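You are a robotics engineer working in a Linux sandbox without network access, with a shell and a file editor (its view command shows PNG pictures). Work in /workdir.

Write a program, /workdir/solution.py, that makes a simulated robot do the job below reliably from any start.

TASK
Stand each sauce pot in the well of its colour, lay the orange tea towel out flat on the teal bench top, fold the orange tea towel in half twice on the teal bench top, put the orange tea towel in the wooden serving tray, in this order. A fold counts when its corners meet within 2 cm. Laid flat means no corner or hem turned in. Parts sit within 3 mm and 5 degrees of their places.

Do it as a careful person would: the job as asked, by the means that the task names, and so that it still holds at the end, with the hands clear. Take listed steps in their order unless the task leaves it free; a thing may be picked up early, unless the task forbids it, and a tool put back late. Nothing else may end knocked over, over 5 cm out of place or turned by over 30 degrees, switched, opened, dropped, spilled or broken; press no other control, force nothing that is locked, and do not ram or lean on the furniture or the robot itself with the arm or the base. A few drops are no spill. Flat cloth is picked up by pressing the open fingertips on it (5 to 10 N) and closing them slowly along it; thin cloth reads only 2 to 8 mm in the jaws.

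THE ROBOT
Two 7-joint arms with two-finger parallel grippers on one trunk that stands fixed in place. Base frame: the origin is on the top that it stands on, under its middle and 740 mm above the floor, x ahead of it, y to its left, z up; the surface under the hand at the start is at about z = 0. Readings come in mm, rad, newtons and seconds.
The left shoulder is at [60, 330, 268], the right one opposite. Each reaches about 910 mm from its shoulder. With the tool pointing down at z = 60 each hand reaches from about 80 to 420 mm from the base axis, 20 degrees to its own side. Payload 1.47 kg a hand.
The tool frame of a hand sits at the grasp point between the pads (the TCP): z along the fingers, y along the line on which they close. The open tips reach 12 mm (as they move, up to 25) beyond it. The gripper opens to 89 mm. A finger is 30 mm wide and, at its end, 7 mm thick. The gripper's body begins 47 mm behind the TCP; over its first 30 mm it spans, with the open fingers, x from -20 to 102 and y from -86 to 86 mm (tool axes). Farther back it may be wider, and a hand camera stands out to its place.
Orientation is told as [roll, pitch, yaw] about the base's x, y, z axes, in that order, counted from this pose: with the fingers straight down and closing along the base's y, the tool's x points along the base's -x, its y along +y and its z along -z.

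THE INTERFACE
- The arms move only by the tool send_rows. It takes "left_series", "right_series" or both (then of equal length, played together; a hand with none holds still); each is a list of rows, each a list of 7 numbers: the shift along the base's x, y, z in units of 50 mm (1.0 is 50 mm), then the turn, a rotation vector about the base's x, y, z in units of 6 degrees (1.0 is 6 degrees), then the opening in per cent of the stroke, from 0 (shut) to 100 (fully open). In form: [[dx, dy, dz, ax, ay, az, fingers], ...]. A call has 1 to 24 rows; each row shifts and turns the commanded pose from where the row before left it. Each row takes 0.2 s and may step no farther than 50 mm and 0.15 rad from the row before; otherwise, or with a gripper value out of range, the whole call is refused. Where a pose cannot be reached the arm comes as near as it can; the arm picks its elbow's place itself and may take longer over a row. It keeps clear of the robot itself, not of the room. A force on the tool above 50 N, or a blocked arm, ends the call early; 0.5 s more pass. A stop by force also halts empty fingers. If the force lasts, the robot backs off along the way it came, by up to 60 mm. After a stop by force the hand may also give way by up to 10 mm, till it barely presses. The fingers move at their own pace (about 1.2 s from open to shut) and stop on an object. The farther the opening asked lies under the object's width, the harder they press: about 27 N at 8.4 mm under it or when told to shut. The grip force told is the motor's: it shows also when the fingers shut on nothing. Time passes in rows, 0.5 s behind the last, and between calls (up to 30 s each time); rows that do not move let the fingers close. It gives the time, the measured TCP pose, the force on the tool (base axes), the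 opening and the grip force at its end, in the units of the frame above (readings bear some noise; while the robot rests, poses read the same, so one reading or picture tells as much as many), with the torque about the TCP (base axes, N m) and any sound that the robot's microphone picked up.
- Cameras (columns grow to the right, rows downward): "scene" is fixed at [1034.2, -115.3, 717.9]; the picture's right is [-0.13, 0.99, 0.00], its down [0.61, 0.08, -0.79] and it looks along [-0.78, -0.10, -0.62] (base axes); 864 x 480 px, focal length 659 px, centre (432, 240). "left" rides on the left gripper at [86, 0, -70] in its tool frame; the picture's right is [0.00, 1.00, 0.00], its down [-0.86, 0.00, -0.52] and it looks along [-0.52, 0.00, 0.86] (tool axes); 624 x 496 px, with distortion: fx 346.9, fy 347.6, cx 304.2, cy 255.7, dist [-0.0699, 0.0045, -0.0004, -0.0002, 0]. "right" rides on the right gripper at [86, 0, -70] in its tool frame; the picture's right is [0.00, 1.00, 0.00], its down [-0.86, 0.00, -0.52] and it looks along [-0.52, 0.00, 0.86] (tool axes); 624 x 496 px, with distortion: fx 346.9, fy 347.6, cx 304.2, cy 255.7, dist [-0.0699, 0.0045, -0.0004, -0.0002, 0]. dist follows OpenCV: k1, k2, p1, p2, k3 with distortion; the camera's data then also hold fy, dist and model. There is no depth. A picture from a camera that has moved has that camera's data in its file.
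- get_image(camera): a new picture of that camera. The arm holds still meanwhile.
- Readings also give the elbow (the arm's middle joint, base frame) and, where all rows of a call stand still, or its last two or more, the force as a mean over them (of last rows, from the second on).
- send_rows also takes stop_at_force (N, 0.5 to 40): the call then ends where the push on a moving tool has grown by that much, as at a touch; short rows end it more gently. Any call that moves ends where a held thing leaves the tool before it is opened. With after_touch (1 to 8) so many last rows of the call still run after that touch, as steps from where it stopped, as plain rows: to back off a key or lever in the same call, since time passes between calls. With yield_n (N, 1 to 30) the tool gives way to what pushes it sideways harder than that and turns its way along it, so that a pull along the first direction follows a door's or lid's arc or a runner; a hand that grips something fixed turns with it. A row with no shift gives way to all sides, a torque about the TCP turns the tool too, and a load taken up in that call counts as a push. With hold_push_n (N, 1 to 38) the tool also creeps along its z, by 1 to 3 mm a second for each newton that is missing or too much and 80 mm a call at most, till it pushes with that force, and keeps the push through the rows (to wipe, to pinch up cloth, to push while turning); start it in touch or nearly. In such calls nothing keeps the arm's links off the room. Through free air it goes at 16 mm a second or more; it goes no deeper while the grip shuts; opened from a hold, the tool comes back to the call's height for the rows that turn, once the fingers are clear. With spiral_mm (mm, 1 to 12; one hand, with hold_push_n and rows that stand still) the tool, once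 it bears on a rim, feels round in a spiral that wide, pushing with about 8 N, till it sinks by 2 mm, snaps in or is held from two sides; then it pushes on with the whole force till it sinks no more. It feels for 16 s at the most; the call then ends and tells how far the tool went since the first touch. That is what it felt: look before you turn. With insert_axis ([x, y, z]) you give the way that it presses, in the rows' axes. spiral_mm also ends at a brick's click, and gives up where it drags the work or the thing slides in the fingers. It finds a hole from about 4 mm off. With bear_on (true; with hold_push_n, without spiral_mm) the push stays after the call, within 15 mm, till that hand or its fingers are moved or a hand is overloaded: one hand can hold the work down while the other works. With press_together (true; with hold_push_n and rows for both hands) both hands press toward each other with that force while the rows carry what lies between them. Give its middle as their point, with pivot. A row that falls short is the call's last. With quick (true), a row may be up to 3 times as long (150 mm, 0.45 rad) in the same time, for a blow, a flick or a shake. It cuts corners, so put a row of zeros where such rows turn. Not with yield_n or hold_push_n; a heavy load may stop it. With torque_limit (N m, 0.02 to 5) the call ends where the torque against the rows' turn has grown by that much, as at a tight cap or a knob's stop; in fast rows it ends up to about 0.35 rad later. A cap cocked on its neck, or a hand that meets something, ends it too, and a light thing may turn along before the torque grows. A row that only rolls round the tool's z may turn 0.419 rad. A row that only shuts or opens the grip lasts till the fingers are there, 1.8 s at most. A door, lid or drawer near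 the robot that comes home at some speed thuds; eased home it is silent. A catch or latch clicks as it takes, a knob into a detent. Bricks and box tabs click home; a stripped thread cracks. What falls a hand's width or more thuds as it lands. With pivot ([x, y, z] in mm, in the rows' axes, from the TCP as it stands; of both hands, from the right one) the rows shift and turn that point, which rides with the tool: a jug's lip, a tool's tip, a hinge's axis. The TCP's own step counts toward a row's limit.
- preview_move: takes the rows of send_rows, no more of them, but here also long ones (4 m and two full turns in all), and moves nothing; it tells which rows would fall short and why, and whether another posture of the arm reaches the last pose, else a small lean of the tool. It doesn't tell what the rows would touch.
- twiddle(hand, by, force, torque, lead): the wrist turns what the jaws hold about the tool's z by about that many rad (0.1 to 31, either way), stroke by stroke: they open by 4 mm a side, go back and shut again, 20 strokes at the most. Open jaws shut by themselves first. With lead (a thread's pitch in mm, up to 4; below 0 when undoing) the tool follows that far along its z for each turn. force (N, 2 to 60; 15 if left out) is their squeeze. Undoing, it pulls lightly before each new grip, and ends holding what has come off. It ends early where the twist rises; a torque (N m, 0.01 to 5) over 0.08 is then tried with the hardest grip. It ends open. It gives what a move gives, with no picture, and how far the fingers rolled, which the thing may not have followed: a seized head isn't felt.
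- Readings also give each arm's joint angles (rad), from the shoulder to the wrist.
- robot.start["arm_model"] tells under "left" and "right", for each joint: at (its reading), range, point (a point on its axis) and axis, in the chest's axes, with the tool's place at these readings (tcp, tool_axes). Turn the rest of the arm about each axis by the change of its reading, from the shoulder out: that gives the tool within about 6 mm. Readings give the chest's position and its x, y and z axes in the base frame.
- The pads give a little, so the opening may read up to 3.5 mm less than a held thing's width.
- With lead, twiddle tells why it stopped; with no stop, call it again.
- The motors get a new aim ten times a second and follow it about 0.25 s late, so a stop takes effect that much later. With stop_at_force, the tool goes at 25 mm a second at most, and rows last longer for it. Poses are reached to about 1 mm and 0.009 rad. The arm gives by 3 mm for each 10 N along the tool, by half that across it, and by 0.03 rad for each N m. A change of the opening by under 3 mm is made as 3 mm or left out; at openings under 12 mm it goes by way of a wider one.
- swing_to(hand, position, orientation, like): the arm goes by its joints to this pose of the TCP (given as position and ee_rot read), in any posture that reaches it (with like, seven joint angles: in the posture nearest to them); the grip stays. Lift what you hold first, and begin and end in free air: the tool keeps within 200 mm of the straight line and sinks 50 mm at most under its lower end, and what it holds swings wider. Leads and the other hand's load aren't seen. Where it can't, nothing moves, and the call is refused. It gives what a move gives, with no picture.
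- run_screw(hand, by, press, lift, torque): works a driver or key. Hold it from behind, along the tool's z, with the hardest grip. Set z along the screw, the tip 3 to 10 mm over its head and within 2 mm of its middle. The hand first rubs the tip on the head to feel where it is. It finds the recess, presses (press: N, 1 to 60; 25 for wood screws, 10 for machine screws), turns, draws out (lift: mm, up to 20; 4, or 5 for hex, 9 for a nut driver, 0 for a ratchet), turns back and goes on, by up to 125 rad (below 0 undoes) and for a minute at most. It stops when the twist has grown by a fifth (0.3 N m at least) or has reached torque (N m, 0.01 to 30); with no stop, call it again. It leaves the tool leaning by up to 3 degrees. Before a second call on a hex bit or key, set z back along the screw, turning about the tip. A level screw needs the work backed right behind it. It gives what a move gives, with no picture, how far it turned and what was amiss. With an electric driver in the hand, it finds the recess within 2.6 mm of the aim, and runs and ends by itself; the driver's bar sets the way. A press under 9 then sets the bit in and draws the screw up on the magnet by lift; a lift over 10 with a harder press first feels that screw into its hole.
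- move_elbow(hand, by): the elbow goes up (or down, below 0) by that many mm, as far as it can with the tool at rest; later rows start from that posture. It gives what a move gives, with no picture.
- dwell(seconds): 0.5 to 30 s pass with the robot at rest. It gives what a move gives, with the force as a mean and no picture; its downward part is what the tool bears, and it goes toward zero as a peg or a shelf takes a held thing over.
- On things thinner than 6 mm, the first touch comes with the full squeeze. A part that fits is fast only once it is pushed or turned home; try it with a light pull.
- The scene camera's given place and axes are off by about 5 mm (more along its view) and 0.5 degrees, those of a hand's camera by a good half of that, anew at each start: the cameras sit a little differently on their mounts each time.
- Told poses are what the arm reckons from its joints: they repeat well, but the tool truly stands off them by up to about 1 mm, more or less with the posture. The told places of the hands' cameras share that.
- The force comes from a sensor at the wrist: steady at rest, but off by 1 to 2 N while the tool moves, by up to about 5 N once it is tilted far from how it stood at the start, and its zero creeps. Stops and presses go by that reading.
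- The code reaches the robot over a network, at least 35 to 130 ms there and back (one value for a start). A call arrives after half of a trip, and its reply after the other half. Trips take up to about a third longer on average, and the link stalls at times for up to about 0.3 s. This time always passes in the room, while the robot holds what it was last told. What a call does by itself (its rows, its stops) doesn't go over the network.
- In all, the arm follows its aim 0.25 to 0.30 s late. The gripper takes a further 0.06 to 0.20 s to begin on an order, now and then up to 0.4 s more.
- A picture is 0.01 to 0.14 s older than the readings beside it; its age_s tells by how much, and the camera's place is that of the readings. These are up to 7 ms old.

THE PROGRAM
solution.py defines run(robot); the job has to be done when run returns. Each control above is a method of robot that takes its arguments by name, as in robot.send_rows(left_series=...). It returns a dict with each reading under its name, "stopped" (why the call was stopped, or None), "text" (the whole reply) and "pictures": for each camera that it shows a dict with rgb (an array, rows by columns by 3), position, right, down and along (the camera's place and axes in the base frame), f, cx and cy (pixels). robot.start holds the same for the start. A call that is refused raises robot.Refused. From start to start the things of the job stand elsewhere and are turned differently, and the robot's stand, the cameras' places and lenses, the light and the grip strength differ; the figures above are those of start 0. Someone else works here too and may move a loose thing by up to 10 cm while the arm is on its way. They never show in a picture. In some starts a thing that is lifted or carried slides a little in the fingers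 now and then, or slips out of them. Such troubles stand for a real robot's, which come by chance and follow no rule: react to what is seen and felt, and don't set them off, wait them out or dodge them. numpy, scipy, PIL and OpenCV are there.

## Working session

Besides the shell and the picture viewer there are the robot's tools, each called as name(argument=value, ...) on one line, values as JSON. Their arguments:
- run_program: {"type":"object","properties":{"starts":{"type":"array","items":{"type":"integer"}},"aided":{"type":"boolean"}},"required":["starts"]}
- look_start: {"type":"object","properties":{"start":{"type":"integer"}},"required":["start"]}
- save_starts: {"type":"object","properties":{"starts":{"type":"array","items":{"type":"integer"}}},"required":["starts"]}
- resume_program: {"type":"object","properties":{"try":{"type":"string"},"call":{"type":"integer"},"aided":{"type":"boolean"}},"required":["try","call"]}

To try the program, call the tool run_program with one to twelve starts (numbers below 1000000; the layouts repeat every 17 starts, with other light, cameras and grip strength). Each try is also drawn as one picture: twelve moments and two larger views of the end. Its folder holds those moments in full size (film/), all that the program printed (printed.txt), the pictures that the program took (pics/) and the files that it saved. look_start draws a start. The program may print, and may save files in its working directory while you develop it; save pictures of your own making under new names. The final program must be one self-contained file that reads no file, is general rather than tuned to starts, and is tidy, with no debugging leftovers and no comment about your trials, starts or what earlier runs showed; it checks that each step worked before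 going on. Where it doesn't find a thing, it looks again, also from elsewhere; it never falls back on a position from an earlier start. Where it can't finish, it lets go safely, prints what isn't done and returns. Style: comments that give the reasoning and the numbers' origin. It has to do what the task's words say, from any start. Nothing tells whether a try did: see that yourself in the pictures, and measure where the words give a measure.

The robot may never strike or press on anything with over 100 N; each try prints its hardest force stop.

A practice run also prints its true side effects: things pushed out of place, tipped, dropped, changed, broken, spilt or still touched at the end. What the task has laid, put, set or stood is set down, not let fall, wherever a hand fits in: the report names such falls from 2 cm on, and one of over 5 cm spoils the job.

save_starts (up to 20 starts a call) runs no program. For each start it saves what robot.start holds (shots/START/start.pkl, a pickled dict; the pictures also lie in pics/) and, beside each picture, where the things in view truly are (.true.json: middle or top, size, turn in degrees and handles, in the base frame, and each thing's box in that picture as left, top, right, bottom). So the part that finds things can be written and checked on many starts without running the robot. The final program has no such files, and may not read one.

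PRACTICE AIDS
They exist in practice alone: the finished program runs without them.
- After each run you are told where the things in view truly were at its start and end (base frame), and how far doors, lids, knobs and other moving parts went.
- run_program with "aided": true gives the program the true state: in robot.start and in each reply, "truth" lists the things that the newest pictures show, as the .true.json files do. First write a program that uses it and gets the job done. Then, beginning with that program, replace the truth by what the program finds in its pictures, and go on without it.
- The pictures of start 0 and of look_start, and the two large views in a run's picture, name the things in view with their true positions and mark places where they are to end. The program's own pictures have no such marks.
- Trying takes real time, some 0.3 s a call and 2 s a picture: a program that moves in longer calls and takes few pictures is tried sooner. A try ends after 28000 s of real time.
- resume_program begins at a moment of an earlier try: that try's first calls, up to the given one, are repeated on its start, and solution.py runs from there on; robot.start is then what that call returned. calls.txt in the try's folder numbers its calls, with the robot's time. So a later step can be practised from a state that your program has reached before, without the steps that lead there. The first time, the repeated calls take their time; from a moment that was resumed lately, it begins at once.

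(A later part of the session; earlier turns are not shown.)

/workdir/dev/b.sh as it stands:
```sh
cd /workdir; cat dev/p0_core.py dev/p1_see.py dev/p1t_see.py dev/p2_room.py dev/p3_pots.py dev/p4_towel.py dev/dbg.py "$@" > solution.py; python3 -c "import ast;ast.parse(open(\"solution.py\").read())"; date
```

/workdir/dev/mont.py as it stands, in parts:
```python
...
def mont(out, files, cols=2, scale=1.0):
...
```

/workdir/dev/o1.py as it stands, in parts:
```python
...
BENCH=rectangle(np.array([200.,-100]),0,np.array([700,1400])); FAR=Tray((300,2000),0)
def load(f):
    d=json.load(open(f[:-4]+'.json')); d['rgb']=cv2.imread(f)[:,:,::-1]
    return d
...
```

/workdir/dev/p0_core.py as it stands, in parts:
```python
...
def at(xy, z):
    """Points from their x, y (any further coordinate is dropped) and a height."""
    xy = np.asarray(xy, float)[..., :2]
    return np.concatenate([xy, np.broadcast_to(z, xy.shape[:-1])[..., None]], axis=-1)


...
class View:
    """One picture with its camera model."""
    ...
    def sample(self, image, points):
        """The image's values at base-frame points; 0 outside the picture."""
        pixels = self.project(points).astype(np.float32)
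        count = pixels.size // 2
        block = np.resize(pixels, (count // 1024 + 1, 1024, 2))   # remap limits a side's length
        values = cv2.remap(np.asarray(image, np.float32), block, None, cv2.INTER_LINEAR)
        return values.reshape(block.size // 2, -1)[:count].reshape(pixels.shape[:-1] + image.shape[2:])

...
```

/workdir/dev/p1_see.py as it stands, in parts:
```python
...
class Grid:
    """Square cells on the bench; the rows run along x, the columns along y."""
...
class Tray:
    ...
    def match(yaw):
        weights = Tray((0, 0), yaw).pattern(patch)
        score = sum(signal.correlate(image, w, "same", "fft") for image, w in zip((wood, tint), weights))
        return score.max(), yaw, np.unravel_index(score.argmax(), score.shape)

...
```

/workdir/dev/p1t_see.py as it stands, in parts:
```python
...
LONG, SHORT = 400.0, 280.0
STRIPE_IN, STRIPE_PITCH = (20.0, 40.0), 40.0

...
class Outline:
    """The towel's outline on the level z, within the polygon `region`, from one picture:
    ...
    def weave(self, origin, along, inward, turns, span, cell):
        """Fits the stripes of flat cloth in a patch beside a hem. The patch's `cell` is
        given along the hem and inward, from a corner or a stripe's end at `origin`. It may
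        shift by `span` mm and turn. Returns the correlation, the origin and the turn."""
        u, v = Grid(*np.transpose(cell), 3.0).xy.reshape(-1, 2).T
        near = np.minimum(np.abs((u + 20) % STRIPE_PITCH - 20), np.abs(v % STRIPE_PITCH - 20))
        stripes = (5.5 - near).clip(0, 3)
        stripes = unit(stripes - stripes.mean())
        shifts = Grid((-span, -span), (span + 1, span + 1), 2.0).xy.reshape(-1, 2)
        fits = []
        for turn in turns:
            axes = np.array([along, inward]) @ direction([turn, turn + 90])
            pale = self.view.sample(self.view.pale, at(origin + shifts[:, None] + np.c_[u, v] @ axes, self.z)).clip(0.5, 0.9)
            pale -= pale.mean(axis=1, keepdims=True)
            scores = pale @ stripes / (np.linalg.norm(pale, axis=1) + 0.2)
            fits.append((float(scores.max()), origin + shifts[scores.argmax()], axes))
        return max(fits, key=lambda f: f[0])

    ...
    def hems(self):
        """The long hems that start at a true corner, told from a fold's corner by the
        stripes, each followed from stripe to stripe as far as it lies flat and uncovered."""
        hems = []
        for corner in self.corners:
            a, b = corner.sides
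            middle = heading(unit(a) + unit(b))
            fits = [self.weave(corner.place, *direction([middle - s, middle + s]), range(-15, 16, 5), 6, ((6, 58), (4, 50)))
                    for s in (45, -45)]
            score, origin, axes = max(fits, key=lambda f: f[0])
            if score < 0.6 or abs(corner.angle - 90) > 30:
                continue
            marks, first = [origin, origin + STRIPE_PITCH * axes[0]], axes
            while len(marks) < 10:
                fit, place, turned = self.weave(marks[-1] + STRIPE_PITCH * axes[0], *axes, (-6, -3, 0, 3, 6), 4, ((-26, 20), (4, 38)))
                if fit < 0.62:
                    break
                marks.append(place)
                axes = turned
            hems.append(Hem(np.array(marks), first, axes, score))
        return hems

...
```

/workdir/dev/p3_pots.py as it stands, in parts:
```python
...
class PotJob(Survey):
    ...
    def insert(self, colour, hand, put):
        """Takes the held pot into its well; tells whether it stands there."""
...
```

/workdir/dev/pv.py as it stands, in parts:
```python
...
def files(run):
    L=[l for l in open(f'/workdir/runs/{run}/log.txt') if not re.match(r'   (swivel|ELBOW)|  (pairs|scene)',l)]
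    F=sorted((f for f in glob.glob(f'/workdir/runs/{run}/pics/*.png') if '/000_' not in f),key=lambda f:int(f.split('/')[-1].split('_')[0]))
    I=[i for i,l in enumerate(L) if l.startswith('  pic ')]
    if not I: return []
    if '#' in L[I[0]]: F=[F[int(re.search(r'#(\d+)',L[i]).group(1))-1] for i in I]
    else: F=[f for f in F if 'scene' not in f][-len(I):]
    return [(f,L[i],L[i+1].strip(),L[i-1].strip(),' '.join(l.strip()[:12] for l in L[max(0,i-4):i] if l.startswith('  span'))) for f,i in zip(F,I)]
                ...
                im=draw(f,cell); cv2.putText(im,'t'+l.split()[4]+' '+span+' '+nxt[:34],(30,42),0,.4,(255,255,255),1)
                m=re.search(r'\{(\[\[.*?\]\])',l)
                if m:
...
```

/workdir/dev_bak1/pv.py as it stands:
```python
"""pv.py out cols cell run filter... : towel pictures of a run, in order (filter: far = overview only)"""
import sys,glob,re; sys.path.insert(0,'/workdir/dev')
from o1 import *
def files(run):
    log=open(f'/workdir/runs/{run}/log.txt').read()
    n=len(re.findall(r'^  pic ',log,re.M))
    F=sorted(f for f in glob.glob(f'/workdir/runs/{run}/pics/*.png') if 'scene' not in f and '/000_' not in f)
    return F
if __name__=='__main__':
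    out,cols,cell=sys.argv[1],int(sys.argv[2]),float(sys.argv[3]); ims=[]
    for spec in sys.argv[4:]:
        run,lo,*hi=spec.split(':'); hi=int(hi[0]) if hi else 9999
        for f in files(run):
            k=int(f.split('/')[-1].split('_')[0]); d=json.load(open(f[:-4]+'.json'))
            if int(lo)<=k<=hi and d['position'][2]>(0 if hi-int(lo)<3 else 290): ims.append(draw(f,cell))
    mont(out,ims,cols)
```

```bash
cd /workdir/dev; sed -n 268,289p p4_towel.py; cat p2_room.py
```

```text
            self.go(self.shifted(low, (0.0, 18)), 30.0)
        self.release(held, gap=60.0)


# ------------------------------------------------------ laying the towel flat

def corner_flaw(corner, toward):
    """Near 0 for a square corner with straight sides, one of which runs toward the place."""
    skew = min(abs(wrap(heading(side) - heading(toward - corner.place))) for side in corner.sides)
    return abs(corner.angle - 90) / 20 + max(0.0, corner.crooked - 1.5) / 2 + skew / 20


def flaws(seen):
    """What the towel lacks to lie flat, in mm: of its length, its width and each corner.
    Flat cloth measures up to 11 mm under its size, and its corners up to 7 mm rounded;
    the least that a hem or a corner turns in is about 15 mm."""
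    return np.r_[(LONG, SHORT) - seen.spans.min(axis=1) - 12, seen.cuts - 9].clip(0)


class Flatten(ClothHands):
    """Lifted near both ends of a long hem, the towel hangs flat and can be laid flat. In
    a heap these corners are not to be seen, so gravity finds them: the end that trails


# ------------------------------------------------- keeping clear of the room

# The fence stands about 205 mm behind the origin. Poses are chosen so that an upright
# elbow stays before the first x; no move is made that takes it past the second.
REAR_PLANNED, REAR_NEVER = -135.0, -180.0


def tip_length(gap):
    """How far the fingertips reach beyond the TCP. The fingers swing on 55 mm links:
    12 mm when open and at most 25, as the interface says."""
    return np.sqrt(55.0 ** 2 - (35.5 - (STROKE - gap) / 2) ** 2) - 30.0


def elbow_rear(x, sideways):
    """The rearmost x of the elbow's housing, which reaches 60 mm round the joint and
    120 mm along its axis; `sideways` is that axis' x."""
    return x - 60.0 - 60.0 * np.abs(sideways)


def hand_points(gap):
    """Points on the outside of the hand, in its tool frame."""
    tip, half = tip_length(gap), gap / 2
    blocks = [((-15, 0, 15), (half, half + 8), (tip, tip - 20)),       # pads
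              ((-15, 15), (half + 20,), (tip - 42,)),                  # finger roots
              ((-20, 20), (half + 42,), (-47, -77)),                   # knuckles
              ((70, 86, 102), (0, 20), (-47, -90)),                    # camera
              ((-38, 38), (0, 55), (-80, -150)),                       # body
              ((-70,), (20,), (-85, -130)),                            # box on its back
              ((-45, 45), (25,), (-200, -260)), ((0,), (50,), (-200, -260))]   # wrist
    points = np.array([p for block in blocks for p in itertools.product(*block)], float)
    return np.r_[points, points * [1, -1, 1]]


class Room(Arms):
    """The arms together with what is known of the bench and the things on it."""

    def __init__(self, robot):
        super().__init__(robot)
        self.bench, self.tray, self.heap = None, None, []
        self.pots = {}                                        # colour: (place, height of its foot)
        self.load = dict.fromkeys(HANDS, np.zeros((0, 3)))    # a held pot, in the tool frame

    def posts(self, without=()):
        """Upright cylinders to keep off, as rows of x, y, radius, bottom, top."""
        posts = [(0, 0, 52, 0, 60), (20, 0, 40, 55, 112), (-70, 0, 40, 55, 112),
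                 (-15, 0, 28, 0, 900)]                        # the mast between the arms
        for x, y, _ in self.shoulder.values():
            posts += [(x, y, 64, 0, 14), (x, y, 48, 0, 200), (x, y, 78, 190, 330)]
        posts += [(*place, POT_RADIUS, 0, foot + POT_HEIGHT)
                  for colour, (place, foot) in self.pots.items() if colour not in without]
        return np.array(posts + ([] if "towel" in without else self.heap), float)

    def room_at(self, points, without=()):
        """The least distance from the points to the posts and the tray."""
        posts, z = self.posts(without), points[:, 2:]
        aside = np.linalg.norm(points[:, None, :2] - posts[:, :2], axis=2) - posts[:, 2]
        room = np.max([aside, z - posts[:, 4], posts[:, 3] - z], axis=0).min()
        for shape, top in ((self.tray.footprint, RIM_Z), (self.tray.box, WALL_Z)) if self.tray else ():
            room = min(room, np.maximum(-depth_in(shape, points), z[:, 0] - top).min())
        return float(room)

    def clearance(self, pose, gap, without=()):
        return self.room_at(pose.p + hand_points(gap) @ pose.axes.T, without)

    def wrist(self, hand, pose):
        """The wrist joint as seen from the shoulder. It lies 247 mm behind the TCP and
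        76 mm to the side, in the upright plane of the arm (arm_model)."""
        along = pose.axes[:, 2]
        flange = pose.p - 247.0 * along - self.shoulder[hand]
        return flange + 76.0 * unit(np.cross(np.cross(UP, flange), along))

    def stretch(self, hand, pose):
        return float(np.linalg.norm(self.wrist(hand, pose)))

    def rear(self, hand, pose):
        """How far back the elbow reaches when it stands over the line from shoulder to
        wrist; the upper arm is 298 mm long and the forearm 351 mm (arm_model)."""
        wrist = self.wrist(hand, pose)
        span, level = np.linalg.norm(wrist), np.linalg.norm(wrist[:2])
        opened = np.arccos(np.clip((298.0 ** 2 + span ** 2 - 351.0 ** 2) / (2 * 298.0 * span), -1, 1))
        out = 298.0 * np.cos(np.arctan2(wrist[2], level) + opened)
        return elbow_rear(self.shoulder[hand][0] + out * wrist[0] / level, wrist[1] / level)

    def in_reach(self, hand, pose):
        """The arm spans 134 to 648 mm. Folded up, or with its wrist over its own foot, it
        pushes its elbow back toward the fence. The robot keeps a wrist 180 mm from the
        other arm's shoulder."""
        wrist = self.wrist(hand, pose)
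        return (160 < np.linalg.norm(wrist) < 628 and wrist[:2] @ direction(self.bearing(hand, pose.p)) > 60
                and abs(self.twist(hand, pose)) < 155 and self.rear(hand, pose) > REAR_PLANNED
                and dist((pose.p - 200 * pose.axes[:, 2])[:2], self.shoulder[other(hand)][:2]) > 190)

    def route(self, hand, start, goal, z=0.0, near=190.0):
        """Way points on an arc round the hand's own shoulder, at the height z or more:
        a straight line might pass too near the arm's foot."""
        ends = [np.array([dist(p.p[:2], self.shoulder[hand][:2]), self.bearing(hand, p.p),
                          self.twist(hand, p), max(p.p[2], z), *p.lean]) for p in (start, goal)]
        legs = max(1 if near < 200 else 2, int(np.ceil(abs(ends[1][1] - ends[0][1]) / 28.0)))
        way = []
        for k in range(legs + 1):
            radius, bearing, twist, height, *lean = ends[0] + (ends[1] - ends[0]) * k / legs
            radius = max(radius, near) if 0 < k < legs else radius
            place = self.shoulder[hand][:2] + radius * direction(bearing)
            way.append(Pose(at(place, height), bearing + 180 + twist, lean))
        return way[0 if start.p[2] < z - 3 else 1:] + ([goal] if goal.p[2] < z else [])

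    def along(self, hand, start, way):
        """Poses every 30 mm or 15 degrees along the way points."""
        poses = []
        for a, b in zip([start] + way, way):
            a, b = self.unwound(hand, a), self.unwound(hand, b)
            count = int(max(dist(a.p, b.p) / 30, abs(a.yaw - b.yaw) / 15)) + 2
            poses += [a.toward(b, s) for s in np.linspace(0, 1, count)[1:]]
        return poses

    def clear_route(self, hand, start, goal, gap, load, without=()):
        """The lowest route on which the hand, and the tool-frame points of its `load`,
        keep 12 mm off everything, or as much as they have at its ends; else None."""
        points = np.r_[hand_points(gap), load]

        def room(pose):
            return self.room_at(pose.p + points @ pose.axes.T, without)

        need = min(12.0, room(start) - 1, room(goal) - 1)
        back = min(REAR_PLANNED, self.rear(hand, start), self.rear(hand, goal)) - 12
        for z, near in itertools.product((0.0, 115.0, 150.0, 190.0, 260.0), (190.0, 280.0, 380.0)):
            way = self.route(hand, start, goal, z, near)
            if all(room(p) > need and self.rear(hand, p) > back for p in self.along(hand, start, way)):
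                return way
        return None

    def foresee(self, hand, joints, poses):
        """For the arm following the poses from these joints: how far back its elbow
        reaches at each, and a cost that is under 1.5 where the elbow stays upright, off
        the fence and every joint off its stop."""
        chain = self.chain[hand]
        track = chain.follow(joints, poses)
        points, axes = (np.array(part) for part in zip(*(chain.state(q)[:2] for q in track)))
        rear = elbow_rear(points[:, 3, 0], axes[:, 3, 0])
        elbow, wrist = (points[:, k, :2] - points[0, 0, :2] for k in (3, 5))
        aside = (elbow * left_of(wrist)).sum(axis=1) / np.linalg.norm(wrist, axis=1)
        spare = np.minimum(track - chain.range[:, 0], chain.range[:, 1] - track).min(axis=1)
        cost = ((np.maximum(REAR_PLANNED - rear, 0) / 15) ** 2 + (aside / 100) ** 2
                + (track[:, 2] / 1.2) ** 2 + (np.maximum(0.15 - spare, 0) / 0.06) ** 2)
        return rear, float(cost.max())

    def prepare(self, hand, way):
        """Where the hand is in free air, swivels the elbow to the posture from which the
        arm follows the way best. Returns the cost that is left."""
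        here = self.pose(hand)
        poses = self.along(hand, here, way)
        body = here.p + np.r_[hand_points(self.gap[hand]), self.load[hand]] @ here.axes.T
        room = min(self.room_at(body), body[:, 2].min(), 50.0)
        for _ in range(3):
            cost = self.foresee(hand, self.joints(hand), poses)[1]
            if cost < 1.5 or room < 20:
                break
            options = [(self.foresee(hand, q, poses)[1], q) for q in self.chain[hand].swivels(self.joints(hand), room / 2)]
            least, like = min(options, key=lambda o: o[0], default=(cost, None))
            if least > cost - 0.6 or not self.swing(hand, here, like):
                break
            LOG("   swivel", hand, cost, least, self.off(hand, here))
            cost = least
        return cost

    def move(self, paths, step=48.0, **options):
        for hand, path in paths.items():
            poses = self.along(hand, self.pose(hand), [path] if isinstance(path, Pose) else list(path))
            rear = self.foresee(hand, self.joints(hand), poses)[0]
            if rear.min() < min(REAR_NEVER, rear[0] - 3):
                LOG("   FENCE", hand, rear[0], rear.min(), poses[0].p, poses[-1].p)
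                return "the elbow would meet the fence"
        return super().move(paths, step, **options)

    def travel(self, hand, goal, step=48.0, without=()):
        """Takes the hand to the goal if there is a way; tells whether it got there. A way
        that no one posture serves is taken leg by leg."""
        if self.off(hand, goal) < 2:
            return True
        way = self.clear_route(hand, self.pose(hand), goal, self.gap[hand], self.load[hand], without)
        if way is None:
            return False
        legs = [way] if self.prepare(hand, way) < 2.5 else [[pose] for pose in way]
        for leg in legs:
            if len(legs) > 1:
                self.prepare(hand, leg)
            if not self.reaches({hand: leg}) or self.move({hand: leg}, step):
                return False
        return self.off(hand, goal) < 8

    def rest_pose(self, hand):
        """High up on the hand's own side, out of the other hand's way and view."""
        bearing = 48.0 * np.sign(self.shoulder[hand][1])
        return Pose(at(self.shoulder[hand][:2] + 400 * direction(bearing), 380), bearing + 180)

    def park(self, hand):
        goal = self.rest_pose(hand)
        if self.off(hand, goal) > 15 and not self.travel(hand, goal):
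            here = self.pose(hand)
            self.move({hand: here.moved(-80 * here.axes[:, 2])})
            self.swing(hand, goal)

    def viewpoint(self, hand, target, distance, twist, lean=0.0):
        """A pose whose camera has the target at that distance, 18 degrees off the
        fingers' direction: in the upper part of the picture, clear of the fingers."""
        pose = Pose(np.zeros(3), self.bearing(hand, target) + 180 + twist, (lean, 0))
        sight = np.array([86.0, 0, -70]) + distance * np.array([-0.31, 0, 0.95])
        return pose.to(target - pose.axes @ sight)

    def look_at(self, hand, target, distance, twists=(0, 50, -50, 100, -100)):
        """A picture of the target from the first viewpoint that the hand can take."""
        for lean, twist in itertools.product((0, 20, -20, -40), twists):
            pose = self.viewpoint(hand, target, distance, twist, lean)
            if (self.in_reach(hand, pose) and self.clearance(pose, self.gap[hand]) > 10
                    and self.travel(hand, pose)):
                return self.look(hand)
        return None

    def nearer_hand(self, place):
        return min(HANDS, key=lambda h: dist(place[:2], self.shoulder[h][:2]))


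def other(hand):
    return HANDS[1 - HANDS.index(hand)]
```

```bash
cd /workdir; python3 dev/pv.py v/a.png 5 1.9 '^options|^  options' 031_start34 031_start35 031_start36 031_start38 031_start39 031_start40 031_start41 031_start45 031_start46; python3 -c "
import cv2; print(cv2.imread('/workdir/v/a.png').shape)"
```

```text
(1600, 1425, 3)
```

View /workdir/v/a.png

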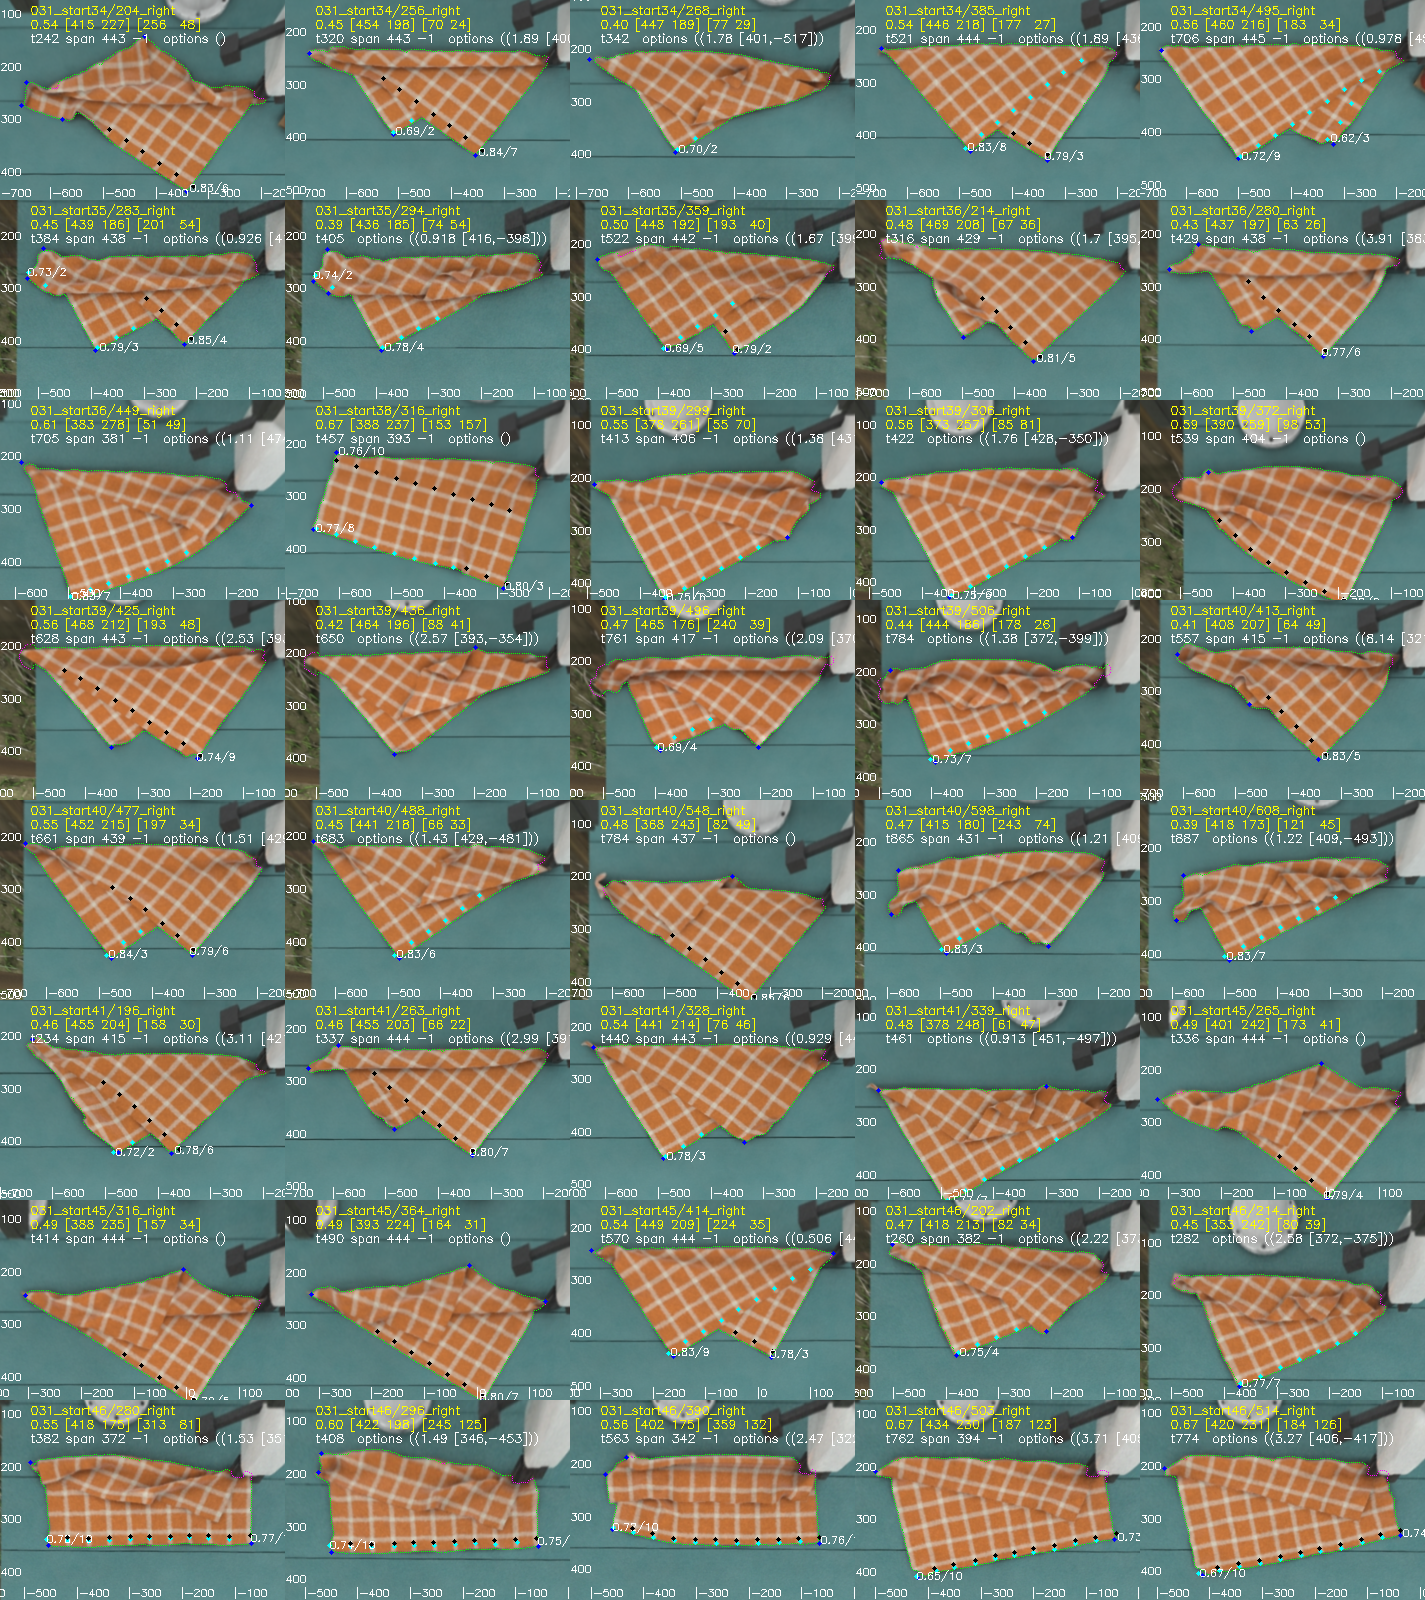

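```bash
cd /workdir; cat > /tmp/prof.py <<'E'
import sys; sys.path.insert(0,'/workdir/dev')
from o1 import *
np.set_printoptions(precision=2,suppress=True,linewidth=220)
ims=[]
for f in ['runs/031_start38/pics/316_right.png','runs/031_start46/pics/503_right.png','runs/031_start39/pics/425_right.png','runs/031_start34/pics/495_right.png']:
    v=View(load(f)); o=Outline(v,BENCH,FAR)
    for h in o.hems:
        if len(h.marks)<8: continue
        g=Grid((-10,-10),(200,130),1.)
        P=v.sample(v.pale,at(h.marks[0]+g.xy@h.first,2))
        print(f,h.score,len(h.marks),np.linalg.norm(np.diff(h.marks,axis=0),axis=1))
        print(' u',P[:,15:60].mean(1)[0:100:2]); print(' v',P[15:70].mean(0)[0:90:2])
        ims.append(cv2.resize(cv2.cvtColor(((P-.4)*500).clip(0,255).astype(np.uint8),cv2.COLOR_GRAY2BGR),None,fx=2,fy=2))
mont('v/a.png',ims,6)
E
python3 /tmp/prof.py
```

```text
runs/031_start38/pics/316_right.png 0.756935625382684 10 [40.   40.   39.37 36.89 37.53 38.09 36.89 36.89 37.46]
 u [1.   0.99 0.98 0.95 0.93 0.9  0.88 0.85 0.81 0.75 0.69 0.65 0.64 0.63 0.63 0.63 0.63 0.62 0.62 0.63 0.63 0.66 0.73 0.8  0.84 0.85 0.83 0.78 0.7  0.64 0.61 0.61 0.61 0.6  0.6  0.6  0.6  0.6  0.6  0.61 0.62 0.67 0.75
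 0.82 0.85 0.85 0.82 0.75 0.68 0.63]
 v [0.96 0.94 0.9  0.85 0.78 0.71 0.66 0.63 0.61 0.61 0.62 0.66 0.73 0.81 0.85 0.85 0.84 0.8  0.72 0.65 0.62 0.62 0.62 0.62 0.63 0.63 0.64 0.64 0.64 0.65 0.69 0.76 0.82 0.85 0.86 0.83 0.75 0.67 0.62 0.62 0.62 0.62 0.62
 0.62 0.63]
runs/031_start38/pics/316_right.png 0.7677162622804163 8 [40.   38.1  38.1  40.   39.45 39.55 36.09]
 u [0.98 0.96 0.92 0.9  0.88 0.86 0.84 0.78 0.71 0.64 0.61 0.6  0.6  0.61 0.61 0.61 0.61 0.61 0.61 0.61 0.62 0.66 0.74 0.81 0.85 0.86 0.83 0.77 0.69 0.64 0.62 0.62 0.61 0.61 0.61 0.61 0.61 0.61 0.61 0.61 0.65 0.73 0.81
 0.85 0.86 0.84 0.78 0.68 0.62 0.6 ]
 v [1.   1.   1.   1.   0.99 0.98 0.9  0.77 0.66 0.61 0.62 0.66 0.75 0.83 0.86 0.85 0.8  0.72 0.65 0.62 0.61 0.61 0.61 0.61 0.6  0.6  0.6  0.6  0.59 0.6  0.63 0.7  0.79 0.84 0.85 0.83 0.77 0.69 0.64 0.62 0.62 0.62 0.62
 0.62 0.62]
runs/031_start46/pics/503_right.png 0.648867098459907 10 [40.   35.22 40.   40.   35.22 38.03 40.   40.81 39.64]
 u [1.   1.   0.99 0.95 0.92 0.9  0.89 0.87 0.8  0.73 0.69 0.67 0.65 0.64 0.64 0.63 0.62 0.61 0.61 0.62 0.62 0.66 0.77 0.84 0.86 0.86 0.82 0.73 0.64 0.6  0.6  0.59 0.59 0.59 0.59 0.59 0.59 0.59 0.59 0.6  0.65 0.76 0.83
 0.86 0.86 0.82 0.72 0.63 0.6  0.59]
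 v [1.   1.   1.   0.99 0.99 0.98 0.93 0.83 0.74 0.69 0.68 0.7  0.75 0.81 0.85 0.84 0.79 0.72 0.66 0.62 0.62 0.61 0.61 0.61 0.6  0.6  0.59 0.59 0.59 0.61 0.64 0.73 0.81 0.85 0.85 0.81 0.73 0.65 0.6  0.6  0.6  0.61 0.61
 0.62 0.63]
runs/031_start46/pics/503_right.png 0.730373183859439 10 [40.   38.03 40.   41.59 36.33 37.65 38.05 41.96 38.03]
 u [1.01 1.01 1.01 1.   1.   1.   0.98 0.91 0.8  0.7  0.65 0.64 0.64 0.64 0.64 0.64 0.63 0.63 0.63 0.63 0.63 0.66 0.73 0.81 0.86 0.86 0.82 0.76 0.68 0.63 0.62 0.62 0.62 0.61 0.61 0.6  0.6  0.6  0.59 0.6  0.6  0.63 0.69
 0.78 0.84 0.85 0.82 0.75 0.67 0.62]
 v [1.   1.01 1.   1.   1.   1.   0.96 0.83 0.67 0.6  0.6  0.63 0.7  0.79 0.85 0.86 0.84 0.77 0.68 0.64 0.63 0.64 0.64 0.63 0.63 0.63 0.63 0.64 0.64 0.64 0.64 0.69 0.77 0.84 0.86 0.85 0.8  0.71 0.64 0.61 0.61 0.61 0.61
 0.61 0.61]
runs/031_start39/pics/425_right.png 0.7430883336744762 9 [40.   37.75 37.75 40.   37.75 40.   37.93 34.55]
 u [1.   1.   1.   1.   1.   0.99 0.96 0.88 0.76 0.68 0.65 0.64 0.62 0.61 0.6  0.6  0.6  0.6  0.6  0.6  0.6  0.63 0.71 0.81 0.85 0.86 0.82 0.73 0.64 0.6  0.59 0.59 0.59 0.59 0.6  0.59 0.59 0.59 0.59 0.59 0.6  0.67 0.79
 0.85 0.86 0.83 0.75 0.66 0.61 0.6 ]
 v [0.99 0.95 0.86 0.77 0.71 0.69 0.68 0.68 0.66 0.64 0.62 0.66 0.75 0.83 0.85 0.85 0.81 0.73 0.63 0.59 0.58 0.58 0.58 0.59 0.59 0.59 0.59 0.59 0.59 0.6  0.64 0.7  0.78 0.83 0.85 0.83 0.77 0.7  0.63 0.59 0.59 0.59 0.59
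 0.6  0.6 ]
runs/031_start34/pics/495_right.png 0.717394315560739 9 [40.   38.31 38.9  40.   38.9  40.   36.28 38.2 ]
 u [1.   0.98 0.93 0.9  0.88 0.87 0.84 0.78 0.69 0.62 0.61 0.6  0.6  0.6  0.6  0.6  0.6  0.59 0.59 0.59 0.62 0.7  0.8  0.85 0.86 0.84 0.78 0.68 0.62 0.6  0.6  0.59 0.59 0.59 0.59 0.59 0.59 0.6  0.61 0.62 0.68 0.77 0.84
 0.87 0.86 0.81 0.72 0.64 0.61 0.6 ]
 v [1.   1.   1.   1.   0.99 0.98 0.89 0.77 0.66 0.61 0.6  0.64 0.73 0.82 0.86 0.85 0.8  0.7  0.62 0.59 0.58 0.59 0.59 0.59 0.58 0.58 0.58 0.58 0.59 0.6  0.64 0.74 0.83 0.86 0.84 0.78 0.68 0.61 0.59 0.59 0.59 0.59 0.59
 0.6  0.6 ]
```

View /workdir/v/a.png

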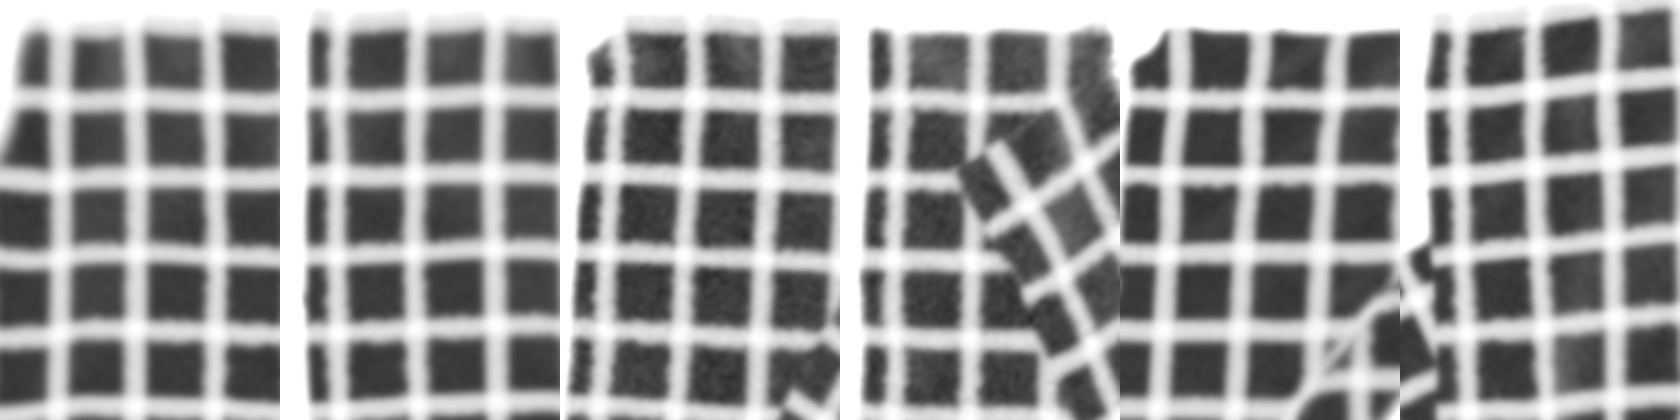

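```bash
cd /workdir; python3 - <<'E'
p='dev/p1t_see.py'; s=open(p).read()
s=s.replace("STRIPE_IN, STRIPE_PITCH = (20.0, 40.0), 40.0","STRIPE_IN, STRIPE_PITCH = (19.5, 39.0), 39.0")
s=s.replace("""        near = np.minimum(np.abs((u + 20) % STRIPE_PITCH - 20), np.abs(v % STRIPE_PITCH - 20))
        stripes = (5.5 - near).clip(0, 3)
""","""        near = np.minimum(*(np.abs(x % STRIPE_PITCH - STRIPE_PITCH / 2) for x in (u + STRIPE_PITCH / 2, v)))
        stripes = (9.0 - near).clip(0, 6)   # 12 mm wide, and blurred
""")
s=s.replace("6, ((6, 58), (4, 50)))","6, ((13, 62), (9, 50)))")
s=s.replace("4, ((-26, 20), (4, 38)))","4, ((-26, 20), (8, 38)))")
s=s.replace("if score < 0.6 or","if score < 0.72 or").replace("if fit < 0.62:","if fit < 0.75:")
open(p,'w').write(s)
E
cat > /tmp/hemstat.py <<'E'
import sys; sys.path.insert(0,'/workdir/dev')
from pv import *
import glob
src=open('/workdir/dev/p1t_see.py').read().replace('score < 0.72','score < 0.3'); exec(src)
R=[]
for run in sorted(glob.glob('/workdir/runs/031_*')):
    run=run.split('/')[-1]
    for f,l,nxt,prev,span in files(run):
        m=re.search(r'\{(\[\[.*?\]\])',l)
        if not m or not re.match('STATE -1|STATE 0|options',nxt): continue
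        C=np.array(json.loads(m.group(1)))
        o=Outline(View(load(f)),BENCH,FAR)
        if not o.found: continue
        for h in o.hems:
            d=np.linalg.norm(C[:,:2]-h.marks[0],axis=1); k=d.argmin()
            R.append((d.min(),h.score,len(h.marks),np.linalg.norm(C[:,:2]-h.marks[0]-h.first[0]*385,axis=1).min(),run,f[-13:]))
A=np.array([r[:4] for r in R])
real=A[:,0]<16
print('real',np.histogram(A[real,1],np.arange(.3,1.01,.05))[0]); print('fake',np.histogram(A[~real,1],np.arange(.3,1.01,.05))[0])
for r in R:
    if r[0]>=16 and r[1]>.75: print(np.round(r[:4],2),r[4:])
E
OMP_NUM_THREADS=1 python3 /tmp/hemstat.py
```

```text
Traceback (most recent call last):
  File "/tmp/hemstat.py", line 18, in <module>
    real=A[:,0]<16
         ~^^^^^
IndexError: too many indices for array: array is 1-dimensional, but 2 were indexed
```

```bash
cd /workdir; grep -A1 "  pic" runs/031_start34/log.txt | head -8 | cut -c1-420; grep -c . runs/031_start34/log.txt; cat dev/pl.py | head -20
```

```text
  pic #24 right t 169 (0.178 ([417,-456] 103 [212,127]) [141,69] [211,124] [87.1,32.5,7.4,46.2] 0.882) {94 [[491,-539,7],[401,-488,1],[467,-402,1],[462,-511,45]] 0.15}
STATE -1 169
--
  pic #25 right t 172 (0.122 ([442,-469] 104 [167,113]) [92.8,63.5] [165,110] [254,26,2,25] 0.755) {94 [[491,-539,7],[401,-488,1],[467,-402,1],[462,-511,45]] 0.15}
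  end right ([459,-555] [461,-531] True) ([458,-551] [465,-528] True)
--
  pic #26 left t 201 (0.305 ([359,-395] 86 [353,136]) [262,30] [321,135] [16.5,19.6,20.0,6.0] 0.815) {175 [[378,-562,155],[408,-340,1],[436,-225,1],[387,-410,14]] 0.34}
  length 354
183
import sys,re,glob,json,numpy as np
for r in sorted(glob.glob('/workdir/runs/%s_*'%sys.argv[1]),key=lambda r:int(r.split('start')[1])):
    o=[r.split('_')[-1][5:]+':']; n=0
    for l in open(r+'/log.txt'):
        v=[np.array(json.loads(x)) for x in re.findall(r'\[[-0-9.,e]+\]',l)]; w=l.split()
        if l.startswith('mount'): o.append('m%s%s/%s'%(w[2][0],w[3],w[-1]))
        if l.startswith(('plan','relay')): lean=w[5]; n+=1
        if n>8: break
        if l.startswith('take') and len(v)>1: o.append('| %s%s L%s s%s'%(w[1][0],w[2][0],lean,w[3])+(' e%.1f'%np.linalg.norm(v[0]-v[2][:2]) if len(v)>2 else ''))
        if l.startswith('rim'): o.append('d'+w[w.index('drop')+1]+(str((v[3]-v[2]).round().astype(int).tolist()).replace(' ','') if len(v)>3 else ''))
        if l.startswith('lowered'): o.append('z%.0f'%v[0][2])
        if l.startswith('spiral'): o.append('SPIRAL'+w[1])
        if l.startswith('no hover'): o.append('nohover')
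        if 'left the tool' in l: o.append('SLIP')
        if l.startswith('area'): break
    print(' '.join(o))
```

```bash
cd /workdir; sed -i "s/r'\\\\{(\\\\\[\\\\\[.\*?\\\\\]\\\\\])'/r'(\\\\[\\\\[.*?\\\\]\\\\])'/" dev/pv.py /tmp/hemstat.py; grep -n "re.search(r'(" dev/pv.py /tmp/hemstat.py; OMP_NUM_THREADS=1 python3 /tmp/hemstat.py
```

```text
dev/pv.py:18:                m=re.search(r'(\[\[.*?\]\])',l)
/tmp/hemstat.py:9:        m=re.search(r'(\[\[.*?\]\])',l)
real [  2   4   7  11  20   8  13   3  10  14  33 116   2   0]
fake [ 7 14 15 17 19 12 14  8  4  4  4  8  0  0]
[28.82  0.79 10.   25.57] ('031_start34', '516_right.png')
[22.45  0.84 10.   20.93] ('031_start34', '559_right.png')
[ 18.85   0.8    2.   275.91] ('031_start38', '273_right.png')
[124.97   0.88  10.    70.47] ('031_start38', '316_right.png')
[123.9    0.88  10.    74.97] ('031_start38', '323_right.png')
[23.99  0.88  8.    7.85] ('031_start39', '425_right.png')
[55.48  0.81  2.   47.68] ('031_start41', '196_right.png')
[21.32  0.86  2.   35.45] ('031_start41', '361_right.png')
[16.37  0.83 10.   24.8 ] ('031_start41', '403_right.png')
[18.06  0.86 10.   34.44] ('031_start41', '416_right.png')
[25.74  0.86  4.   75.81] ('031_start46', '202_right.png')
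[24.95  0.87  7.   75.68] ('031_start46', '214_right.png')
[24.42  0.84 10.   11.25] ('031_start46', '503_right.png')
[22.35  0.86 10.   23.46] ('031_start46', '514_right.png')
[22.8   0.76 10.   93.23] ('031_start47', '282_right.png')
[ 86.47   0.79   4.   233.67] ('031_start47', '491_right.png')
```

```bash
cd /workdir; python3 dev/pv.py v/a.png 6 2.2 '^STATE -1' 031_start34 031_start35 031_start36 031_start38 031_start39 031_start40 031_start41; python3 -c "
import cv2; print(cv2.imread('/workdir/v/a.png').shape)"
```

```text
(1730, 1476, 3)
```

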